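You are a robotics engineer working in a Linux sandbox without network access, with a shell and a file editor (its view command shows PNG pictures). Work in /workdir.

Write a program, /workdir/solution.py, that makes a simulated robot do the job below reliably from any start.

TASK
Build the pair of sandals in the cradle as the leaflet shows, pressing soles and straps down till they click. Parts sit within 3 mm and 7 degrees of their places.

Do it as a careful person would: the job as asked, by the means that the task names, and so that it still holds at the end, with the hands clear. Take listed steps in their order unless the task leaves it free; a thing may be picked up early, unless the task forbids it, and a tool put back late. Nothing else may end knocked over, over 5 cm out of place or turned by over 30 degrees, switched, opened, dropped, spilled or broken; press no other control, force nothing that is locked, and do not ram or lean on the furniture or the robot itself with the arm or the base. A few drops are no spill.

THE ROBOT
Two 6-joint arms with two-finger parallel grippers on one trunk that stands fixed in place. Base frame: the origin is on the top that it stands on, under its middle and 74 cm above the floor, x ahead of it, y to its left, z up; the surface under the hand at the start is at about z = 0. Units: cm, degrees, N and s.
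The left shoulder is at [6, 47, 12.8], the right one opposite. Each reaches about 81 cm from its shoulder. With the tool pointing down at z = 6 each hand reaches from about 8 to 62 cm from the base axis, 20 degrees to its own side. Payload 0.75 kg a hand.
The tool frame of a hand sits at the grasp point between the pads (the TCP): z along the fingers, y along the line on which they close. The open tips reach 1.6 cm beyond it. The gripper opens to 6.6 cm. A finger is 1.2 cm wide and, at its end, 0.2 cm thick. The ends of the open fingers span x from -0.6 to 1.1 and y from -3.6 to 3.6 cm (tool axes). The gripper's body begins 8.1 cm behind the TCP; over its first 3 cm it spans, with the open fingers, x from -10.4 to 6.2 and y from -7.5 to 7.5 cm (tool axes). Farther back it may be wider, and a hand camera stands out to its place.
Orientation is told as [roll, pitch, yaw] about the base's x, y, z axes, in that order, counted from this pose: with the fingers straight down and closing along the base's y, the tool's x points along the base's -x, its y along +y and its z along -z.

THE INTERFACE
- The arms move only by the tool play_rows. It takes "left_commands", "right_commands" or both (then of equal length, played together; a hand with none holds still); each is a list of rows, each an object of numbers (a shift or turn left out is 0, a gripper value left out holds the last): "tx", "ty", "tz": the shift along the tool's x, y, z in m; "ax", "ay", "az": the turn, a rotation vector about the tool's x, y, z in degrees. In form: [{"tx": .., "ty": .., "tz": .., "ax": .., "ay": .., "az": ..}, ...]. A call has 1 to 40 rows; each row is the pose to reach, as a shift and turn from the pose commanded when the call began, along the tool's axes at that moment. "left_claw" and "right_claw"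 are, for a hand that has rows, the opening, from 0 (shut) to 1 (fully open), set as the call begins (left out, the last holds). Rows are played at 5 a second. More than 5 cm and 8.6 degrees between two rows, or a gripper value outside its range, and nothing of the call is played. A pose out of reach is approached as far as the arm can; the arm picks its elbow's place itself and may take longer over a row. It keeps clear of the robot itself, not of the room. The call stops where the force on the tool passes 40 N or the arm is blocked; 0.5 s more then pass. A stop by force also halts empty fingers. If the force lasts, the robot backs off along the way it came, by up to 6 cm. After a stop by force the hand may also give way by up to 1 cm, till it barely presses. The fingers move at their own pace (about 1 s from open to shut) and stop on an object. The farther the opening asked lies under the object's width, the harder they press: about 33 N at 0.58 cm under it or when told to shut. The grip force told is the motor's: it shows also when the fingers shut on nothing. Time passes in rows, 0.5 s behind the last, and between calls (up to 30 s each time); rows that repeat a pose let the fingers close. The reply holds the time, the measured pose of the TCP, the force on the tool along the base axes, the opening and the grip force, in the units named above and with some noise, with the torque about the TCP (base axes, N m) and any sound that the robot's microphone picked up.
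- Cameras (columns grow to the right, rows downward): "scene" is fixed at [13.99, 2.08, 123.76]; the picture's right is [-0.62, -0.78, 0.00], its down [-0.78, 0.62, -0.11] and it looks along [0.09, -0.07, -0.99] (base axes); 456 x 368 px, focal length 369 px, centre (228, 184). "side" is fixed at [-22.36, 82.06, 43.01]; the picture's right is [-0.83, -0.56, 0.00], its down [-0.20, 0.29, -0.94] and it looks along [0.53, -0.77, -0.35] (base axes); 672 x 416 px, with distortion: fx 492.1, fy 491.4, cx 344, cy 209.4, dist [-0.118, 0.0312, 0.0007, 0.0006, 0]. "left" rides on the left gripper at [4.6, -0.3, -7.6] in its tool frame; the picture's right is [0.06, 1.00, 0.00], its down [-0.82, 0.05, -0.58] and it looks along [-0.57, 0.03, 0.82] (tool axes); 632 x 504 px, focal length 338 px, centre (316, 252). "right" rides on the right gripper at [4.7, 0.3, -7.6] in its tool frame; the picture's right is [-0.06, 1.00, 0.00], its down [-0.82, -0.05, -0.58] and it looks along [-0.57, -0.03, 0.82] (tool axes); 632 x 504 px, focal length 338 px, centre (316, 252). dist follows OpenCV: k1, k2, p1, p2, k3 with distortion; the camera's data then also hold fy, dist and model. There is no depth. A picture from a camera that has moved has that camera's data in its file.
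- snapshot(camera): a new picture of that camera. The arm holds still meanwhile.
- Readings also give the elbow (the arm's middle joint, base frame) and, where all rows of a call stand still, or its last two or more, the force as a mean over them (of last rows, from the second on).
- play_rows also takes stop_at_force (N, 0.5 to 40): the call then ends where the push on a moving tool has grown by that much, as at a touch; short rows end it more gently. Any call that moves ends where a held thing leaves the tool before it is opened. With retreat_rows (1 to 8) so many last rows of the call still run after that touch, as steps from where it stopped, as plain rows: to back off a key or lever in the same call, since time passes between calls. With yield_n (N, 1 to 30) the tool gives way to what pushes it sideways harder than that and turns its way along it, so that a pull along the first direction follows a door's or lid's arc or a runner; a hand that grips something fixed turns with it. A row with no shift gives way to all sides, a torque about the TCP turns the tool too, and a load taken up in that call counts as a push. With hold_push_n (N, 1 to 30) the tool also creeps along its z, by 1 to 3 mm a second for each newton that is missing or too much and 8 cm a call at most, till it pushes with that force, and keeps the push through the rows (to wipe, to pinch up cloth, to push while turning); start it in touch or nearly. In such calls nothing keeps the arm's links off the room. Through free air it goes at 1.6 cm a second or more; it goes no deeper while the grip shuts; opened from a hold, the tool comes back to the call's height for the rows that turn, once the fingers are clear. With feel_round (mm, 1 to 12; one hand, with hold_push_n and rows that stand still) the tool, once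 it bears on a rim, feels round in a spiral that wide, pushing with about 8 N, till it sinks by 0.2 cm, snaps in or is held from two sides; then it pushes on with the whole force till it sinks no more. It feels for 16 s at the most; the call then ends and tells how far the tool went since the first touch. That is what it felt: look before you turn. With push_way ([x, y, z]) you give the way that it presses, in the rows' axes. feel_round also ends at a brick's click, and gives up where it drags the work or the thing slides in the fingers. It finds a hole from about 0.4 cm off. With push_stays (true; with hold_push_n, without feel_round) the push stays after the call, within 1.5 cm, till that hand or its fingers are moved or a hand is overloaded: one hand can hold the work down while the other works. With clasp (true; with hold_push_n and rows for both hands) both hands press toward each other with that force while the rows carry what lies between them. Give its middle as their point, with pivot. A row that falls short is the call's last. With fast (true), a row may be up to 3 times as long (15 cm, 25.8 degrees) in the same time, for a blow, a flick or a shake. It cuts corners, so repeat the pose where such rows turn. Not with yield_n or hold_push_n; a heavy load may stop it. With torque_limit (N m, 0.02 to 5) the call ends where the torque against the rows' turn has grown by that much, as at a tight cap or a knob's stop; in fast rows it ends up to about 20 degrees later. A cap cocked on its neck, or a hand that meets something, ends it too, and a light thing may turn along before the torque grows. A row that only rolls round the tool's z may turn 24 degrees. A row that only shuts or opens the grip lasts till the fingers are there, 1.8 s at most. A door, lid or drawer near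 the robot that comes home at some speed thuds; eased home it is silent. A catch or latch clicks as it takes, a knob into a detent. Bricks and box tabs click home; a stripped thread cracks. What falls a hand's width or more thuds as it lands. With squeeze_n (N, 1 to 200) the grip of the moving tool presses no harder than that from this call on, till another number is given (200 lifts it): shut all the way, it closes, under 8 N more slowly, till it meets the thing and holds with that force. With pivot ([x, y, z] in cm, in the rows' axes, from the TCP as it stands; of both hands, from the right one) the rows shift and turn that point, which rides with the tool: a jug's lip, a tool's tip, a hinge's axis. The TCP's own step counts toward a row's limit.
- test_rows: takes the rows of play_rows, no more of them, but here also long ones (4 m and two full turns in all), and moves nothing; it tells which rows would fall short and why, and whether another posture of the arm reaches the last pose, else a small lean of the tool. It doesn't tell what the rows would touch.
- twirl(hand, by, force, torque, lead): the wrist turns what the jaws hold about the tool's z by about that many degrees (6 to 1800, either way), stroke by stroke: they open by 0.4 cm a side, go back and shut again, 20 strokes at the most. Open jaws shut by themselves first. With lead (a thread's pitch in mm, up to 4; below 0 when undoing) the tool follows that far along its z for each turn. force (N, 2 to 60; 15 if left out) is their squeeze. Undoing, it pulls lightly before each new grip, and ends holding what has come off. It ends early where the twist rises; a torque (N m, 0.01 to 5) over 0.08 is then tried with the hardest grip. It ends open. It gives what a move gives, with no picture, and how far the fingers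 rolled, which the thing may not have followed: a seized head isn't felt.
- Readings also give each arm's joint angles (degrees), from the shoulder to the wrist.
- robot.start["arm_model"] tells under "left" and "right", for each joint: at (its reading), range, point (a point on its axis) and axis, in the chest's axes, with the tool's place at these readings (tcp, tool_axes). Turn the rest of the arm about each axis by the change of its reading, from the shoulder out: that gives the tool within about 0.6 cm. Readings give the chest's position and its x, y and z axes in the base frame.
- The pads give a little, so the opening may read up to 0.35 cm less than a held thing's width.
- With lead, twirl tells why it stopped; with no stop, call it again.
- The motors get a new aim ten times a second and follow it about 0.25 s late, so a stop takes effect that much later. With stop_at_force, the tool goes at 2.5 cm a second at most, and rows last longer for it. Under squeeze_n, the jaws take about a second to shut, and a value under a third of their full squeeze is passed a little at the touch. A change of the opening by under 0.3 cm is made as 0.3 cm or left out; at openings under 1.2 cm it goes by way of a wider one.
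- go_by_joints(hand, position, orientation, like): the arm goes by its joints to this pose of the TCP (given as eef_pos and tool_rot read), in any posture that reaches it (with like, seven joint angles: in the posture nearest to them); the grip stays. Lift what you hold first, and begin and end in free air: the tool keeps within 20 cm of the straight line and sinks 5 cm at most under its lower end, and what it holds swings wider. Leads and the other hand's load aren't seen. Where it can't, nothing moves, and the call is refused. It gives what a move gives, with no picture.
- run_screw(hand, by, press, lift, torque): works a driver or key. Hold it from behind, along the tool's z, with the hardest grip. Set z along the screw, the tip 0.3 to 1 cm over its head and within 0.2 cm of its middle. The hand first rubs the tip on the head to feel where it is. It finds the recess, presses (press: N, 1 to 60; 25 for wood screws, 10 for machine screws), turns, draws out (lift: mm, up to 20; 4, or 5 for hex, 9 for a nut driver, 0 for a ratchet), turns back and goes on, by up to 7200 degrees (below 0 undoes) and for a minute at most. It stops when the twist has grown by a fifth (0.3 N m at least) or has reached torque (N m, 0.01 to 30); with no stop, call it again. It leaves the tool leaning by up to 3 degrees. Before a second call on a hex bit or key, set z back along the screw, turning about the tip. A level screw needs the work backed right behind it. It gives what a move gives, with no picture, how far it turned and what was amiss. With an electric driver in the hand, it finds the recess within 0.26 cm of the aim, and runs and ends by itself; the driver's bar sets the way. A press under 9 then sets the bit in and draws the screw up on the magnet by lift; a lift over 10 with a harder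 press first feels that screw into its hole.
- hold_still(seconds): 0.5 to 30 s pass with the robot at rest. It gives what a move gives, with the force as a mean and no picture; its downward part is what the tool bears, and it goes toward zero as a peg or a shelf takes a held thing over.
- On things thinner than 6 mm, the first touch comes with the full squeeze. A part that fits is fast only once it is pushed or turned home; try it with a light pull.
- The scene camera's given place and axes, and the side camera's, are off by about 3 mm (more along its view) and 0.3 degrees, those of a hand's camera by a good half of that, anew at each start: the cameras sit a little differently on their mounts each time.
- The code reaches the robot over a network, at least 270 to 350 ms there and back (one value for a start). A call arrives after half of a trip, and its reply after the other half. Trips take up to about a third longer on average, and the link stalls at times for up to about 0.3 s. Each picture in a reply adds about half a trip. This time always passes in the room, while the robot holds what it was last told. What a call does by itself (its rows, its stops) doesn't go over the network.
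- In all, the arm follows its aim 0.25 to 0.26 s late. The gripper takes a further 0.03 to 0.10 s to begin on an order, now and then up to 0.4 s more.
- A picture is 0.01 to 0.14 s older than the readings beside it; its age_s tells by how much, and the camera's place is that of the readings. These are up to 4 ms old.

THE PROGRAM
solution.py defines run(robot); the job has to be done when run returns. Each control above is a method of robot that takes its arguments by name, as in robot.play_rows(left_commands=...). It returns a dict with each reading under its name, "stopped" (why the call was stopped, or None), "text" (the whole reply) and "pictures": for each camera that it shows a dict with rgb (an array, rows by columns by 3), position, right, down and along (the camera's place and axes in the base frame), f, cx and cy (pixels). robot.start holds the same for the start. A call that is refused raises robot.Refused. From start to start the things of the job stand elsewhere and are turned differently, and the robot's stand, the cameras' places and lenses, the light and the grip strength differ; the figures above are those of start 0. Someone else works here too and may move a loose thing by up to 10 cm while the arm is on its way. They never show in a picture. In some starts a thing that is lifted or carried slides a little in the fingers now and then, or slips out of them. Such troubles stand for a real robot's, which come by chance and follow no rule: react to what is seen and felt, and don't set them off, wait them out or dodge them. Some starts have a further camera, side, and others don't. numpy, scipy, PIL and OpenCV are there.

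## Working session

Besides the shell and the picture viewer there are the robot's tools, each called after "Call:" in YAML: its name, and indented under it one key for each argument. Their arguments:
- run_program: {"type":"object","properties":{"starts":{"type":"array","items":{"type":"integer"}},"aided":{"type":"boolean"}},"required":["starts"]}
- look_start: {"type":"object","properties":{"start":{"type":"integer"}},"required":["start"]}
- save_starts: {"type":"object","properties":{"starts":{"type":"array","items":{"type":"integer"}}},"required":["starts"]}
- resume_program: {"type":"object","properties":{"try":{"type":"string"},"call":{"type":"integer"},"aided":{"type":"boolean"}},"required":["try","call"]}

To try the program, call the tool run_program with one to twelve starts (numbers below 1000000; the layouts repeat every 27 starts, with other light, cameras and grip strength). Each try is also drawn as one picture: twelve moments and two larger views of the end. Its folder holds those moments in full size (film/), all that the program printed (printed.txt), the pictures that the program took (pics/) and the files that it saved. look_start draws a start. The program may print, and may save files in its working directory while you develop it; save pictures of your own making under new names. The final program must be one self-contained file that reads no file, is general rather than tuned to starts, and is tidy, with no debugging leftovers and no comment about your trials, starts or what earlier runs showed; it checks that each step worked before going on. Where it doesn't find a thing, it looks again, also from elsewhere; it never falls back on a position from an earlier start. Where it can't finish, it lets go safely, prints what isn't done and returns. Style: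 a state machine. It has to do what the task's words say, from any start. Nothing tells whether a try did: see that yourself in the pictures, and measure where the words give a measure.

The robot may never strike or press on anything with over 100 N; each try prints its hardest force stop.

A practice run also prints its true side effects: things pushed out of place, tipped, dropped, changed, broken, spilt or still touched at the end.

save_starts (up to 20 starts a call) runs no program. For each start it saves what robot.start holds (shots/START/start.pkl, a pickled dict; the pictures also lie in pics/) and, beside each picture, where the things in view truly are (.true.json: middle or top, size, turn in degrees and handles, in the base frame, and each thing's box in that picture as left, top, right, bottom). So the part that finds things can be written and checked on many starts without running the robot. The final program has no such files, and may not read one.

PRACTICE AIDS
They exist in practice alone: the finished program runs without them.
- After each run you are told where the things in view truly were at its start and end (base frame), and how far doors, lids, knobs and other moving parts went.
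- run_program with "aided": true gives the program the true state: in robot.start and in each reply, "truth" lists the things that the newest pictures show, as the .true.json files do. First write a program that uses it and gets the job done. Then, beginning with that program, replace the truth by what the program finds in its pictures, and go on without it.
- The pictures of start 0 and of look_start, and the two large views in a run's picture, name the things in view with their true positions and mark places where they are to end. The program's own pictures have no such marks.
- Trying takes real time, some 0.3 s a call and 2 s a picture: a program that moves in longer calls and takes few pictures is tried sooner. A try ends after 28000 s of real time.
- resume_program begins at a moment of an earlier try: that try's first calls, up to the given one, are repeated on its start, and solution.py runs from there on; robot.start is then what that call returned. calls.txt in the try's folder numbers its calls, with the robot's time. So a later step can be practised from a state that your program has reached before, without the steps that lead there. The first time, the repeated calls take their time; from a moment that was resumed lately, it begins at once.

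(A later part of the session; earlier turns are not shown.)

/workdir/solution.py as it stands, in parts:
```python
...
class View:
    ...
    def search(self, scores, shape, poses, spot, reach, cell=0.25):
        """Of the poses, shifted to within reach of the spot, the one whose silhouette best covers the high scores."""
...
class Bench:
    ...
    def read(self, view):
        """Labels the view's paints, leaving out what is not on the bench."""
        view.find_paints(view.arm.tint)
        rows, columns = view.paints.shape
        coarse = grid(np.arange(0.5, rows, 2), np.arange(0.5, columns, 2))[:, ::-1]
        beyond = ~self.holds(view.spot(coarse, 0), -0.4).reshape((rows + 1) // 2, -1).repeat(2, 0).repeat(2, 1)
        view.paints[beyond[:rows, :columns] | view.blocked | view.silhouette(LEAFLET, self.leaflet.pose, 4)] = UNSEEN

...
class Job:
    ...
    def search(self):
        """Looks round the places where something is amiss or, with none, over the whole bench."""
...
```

```bash
cd /workdir; md5sum solution.py dev/candidate_047.py; python3 - <<'E'
import glob,re
n=b=s=d=m=t=0
for f in sorted(glob.glob('runs/04[789]_start*/printed.txt')):
    x=open(f).read(); n+=1; b+='Both sandals are built' in x
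    k=int(re.search(r'Slides in the fingers: (\d+)',x).group(1)); s+=k
    dd=x.count('left the tool'); d+=dd
    mm=x.count("isn't where it was")+x.count('no loose'); m+=mm; t+=mm>0
    print(f.split('/')[1],k,x.split('Troubles:')[1].strip())
print(n,b,'slides',s,'drops',d,'re-searches',m,'in',t)
E
```

```text
91bc15513b285611fa6eaf6e60978a0e  solution.py
91bc15513b285611fa6eaf6e60978a0e  dev/candidate_047.py
047_start210 1 none.
047_start297 0 none.
047_start298 0 none.
047_start299 0 the footbed isn't where it was.
047_start300 1 the cork midsole isn't where it was; stopped in row 9 (right hand): the held thing left the tool; the commanded pose is now the measured one; the toe strap isn't in the fingers.
047_start301 0 none.
047_start302 1 none.
047_start303 1 the middle strap isn't where it was.
047_start304 0 the footbed isn't where it was; the middle strap isn't where it was; the middle strap isn't where it was.
047_start305 1 the outsole isn't where it was.
047_start306 0 the ankle strap isn't where it was.
047_start307 1 the heel cushion isn't where it was.
048_start308 0 the middle strap isn't where it was.
048_start309 1 none.
048_start310 1 the cork midsole isn't where it was.
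048_start311 0 none.
048_start312 0 none.
048_start313 0 no loose toe strap shows; the middle strap isn't where it was; the middle strap isn't where it was.
048_start314 0 the middle strap isn't where it was; the middle strap isn't where it was.
048_start315 0 the middle strap isn't where it was.
048_start316 1 none.
048_start317 2 stopped in row 16 (right hand): the held thing left the tool; the commanded pose is now the measured one; the toe strap isn't in the fingers; the middle strap isn't where it was; no loose middle strap shows.
048_start318 0 none.
048_start319 0 none.
049_start320 0 the middle strap isn't where it was.
049_start321 1 no loose heel cushion shows; the ankle strap isn't where it was.
049_start322 1 the middle strap isn't where it was.
049_start323 0 the footbed isn't where it was.
28 28 slides 13 drops 2 re-searches 24 in 17
```

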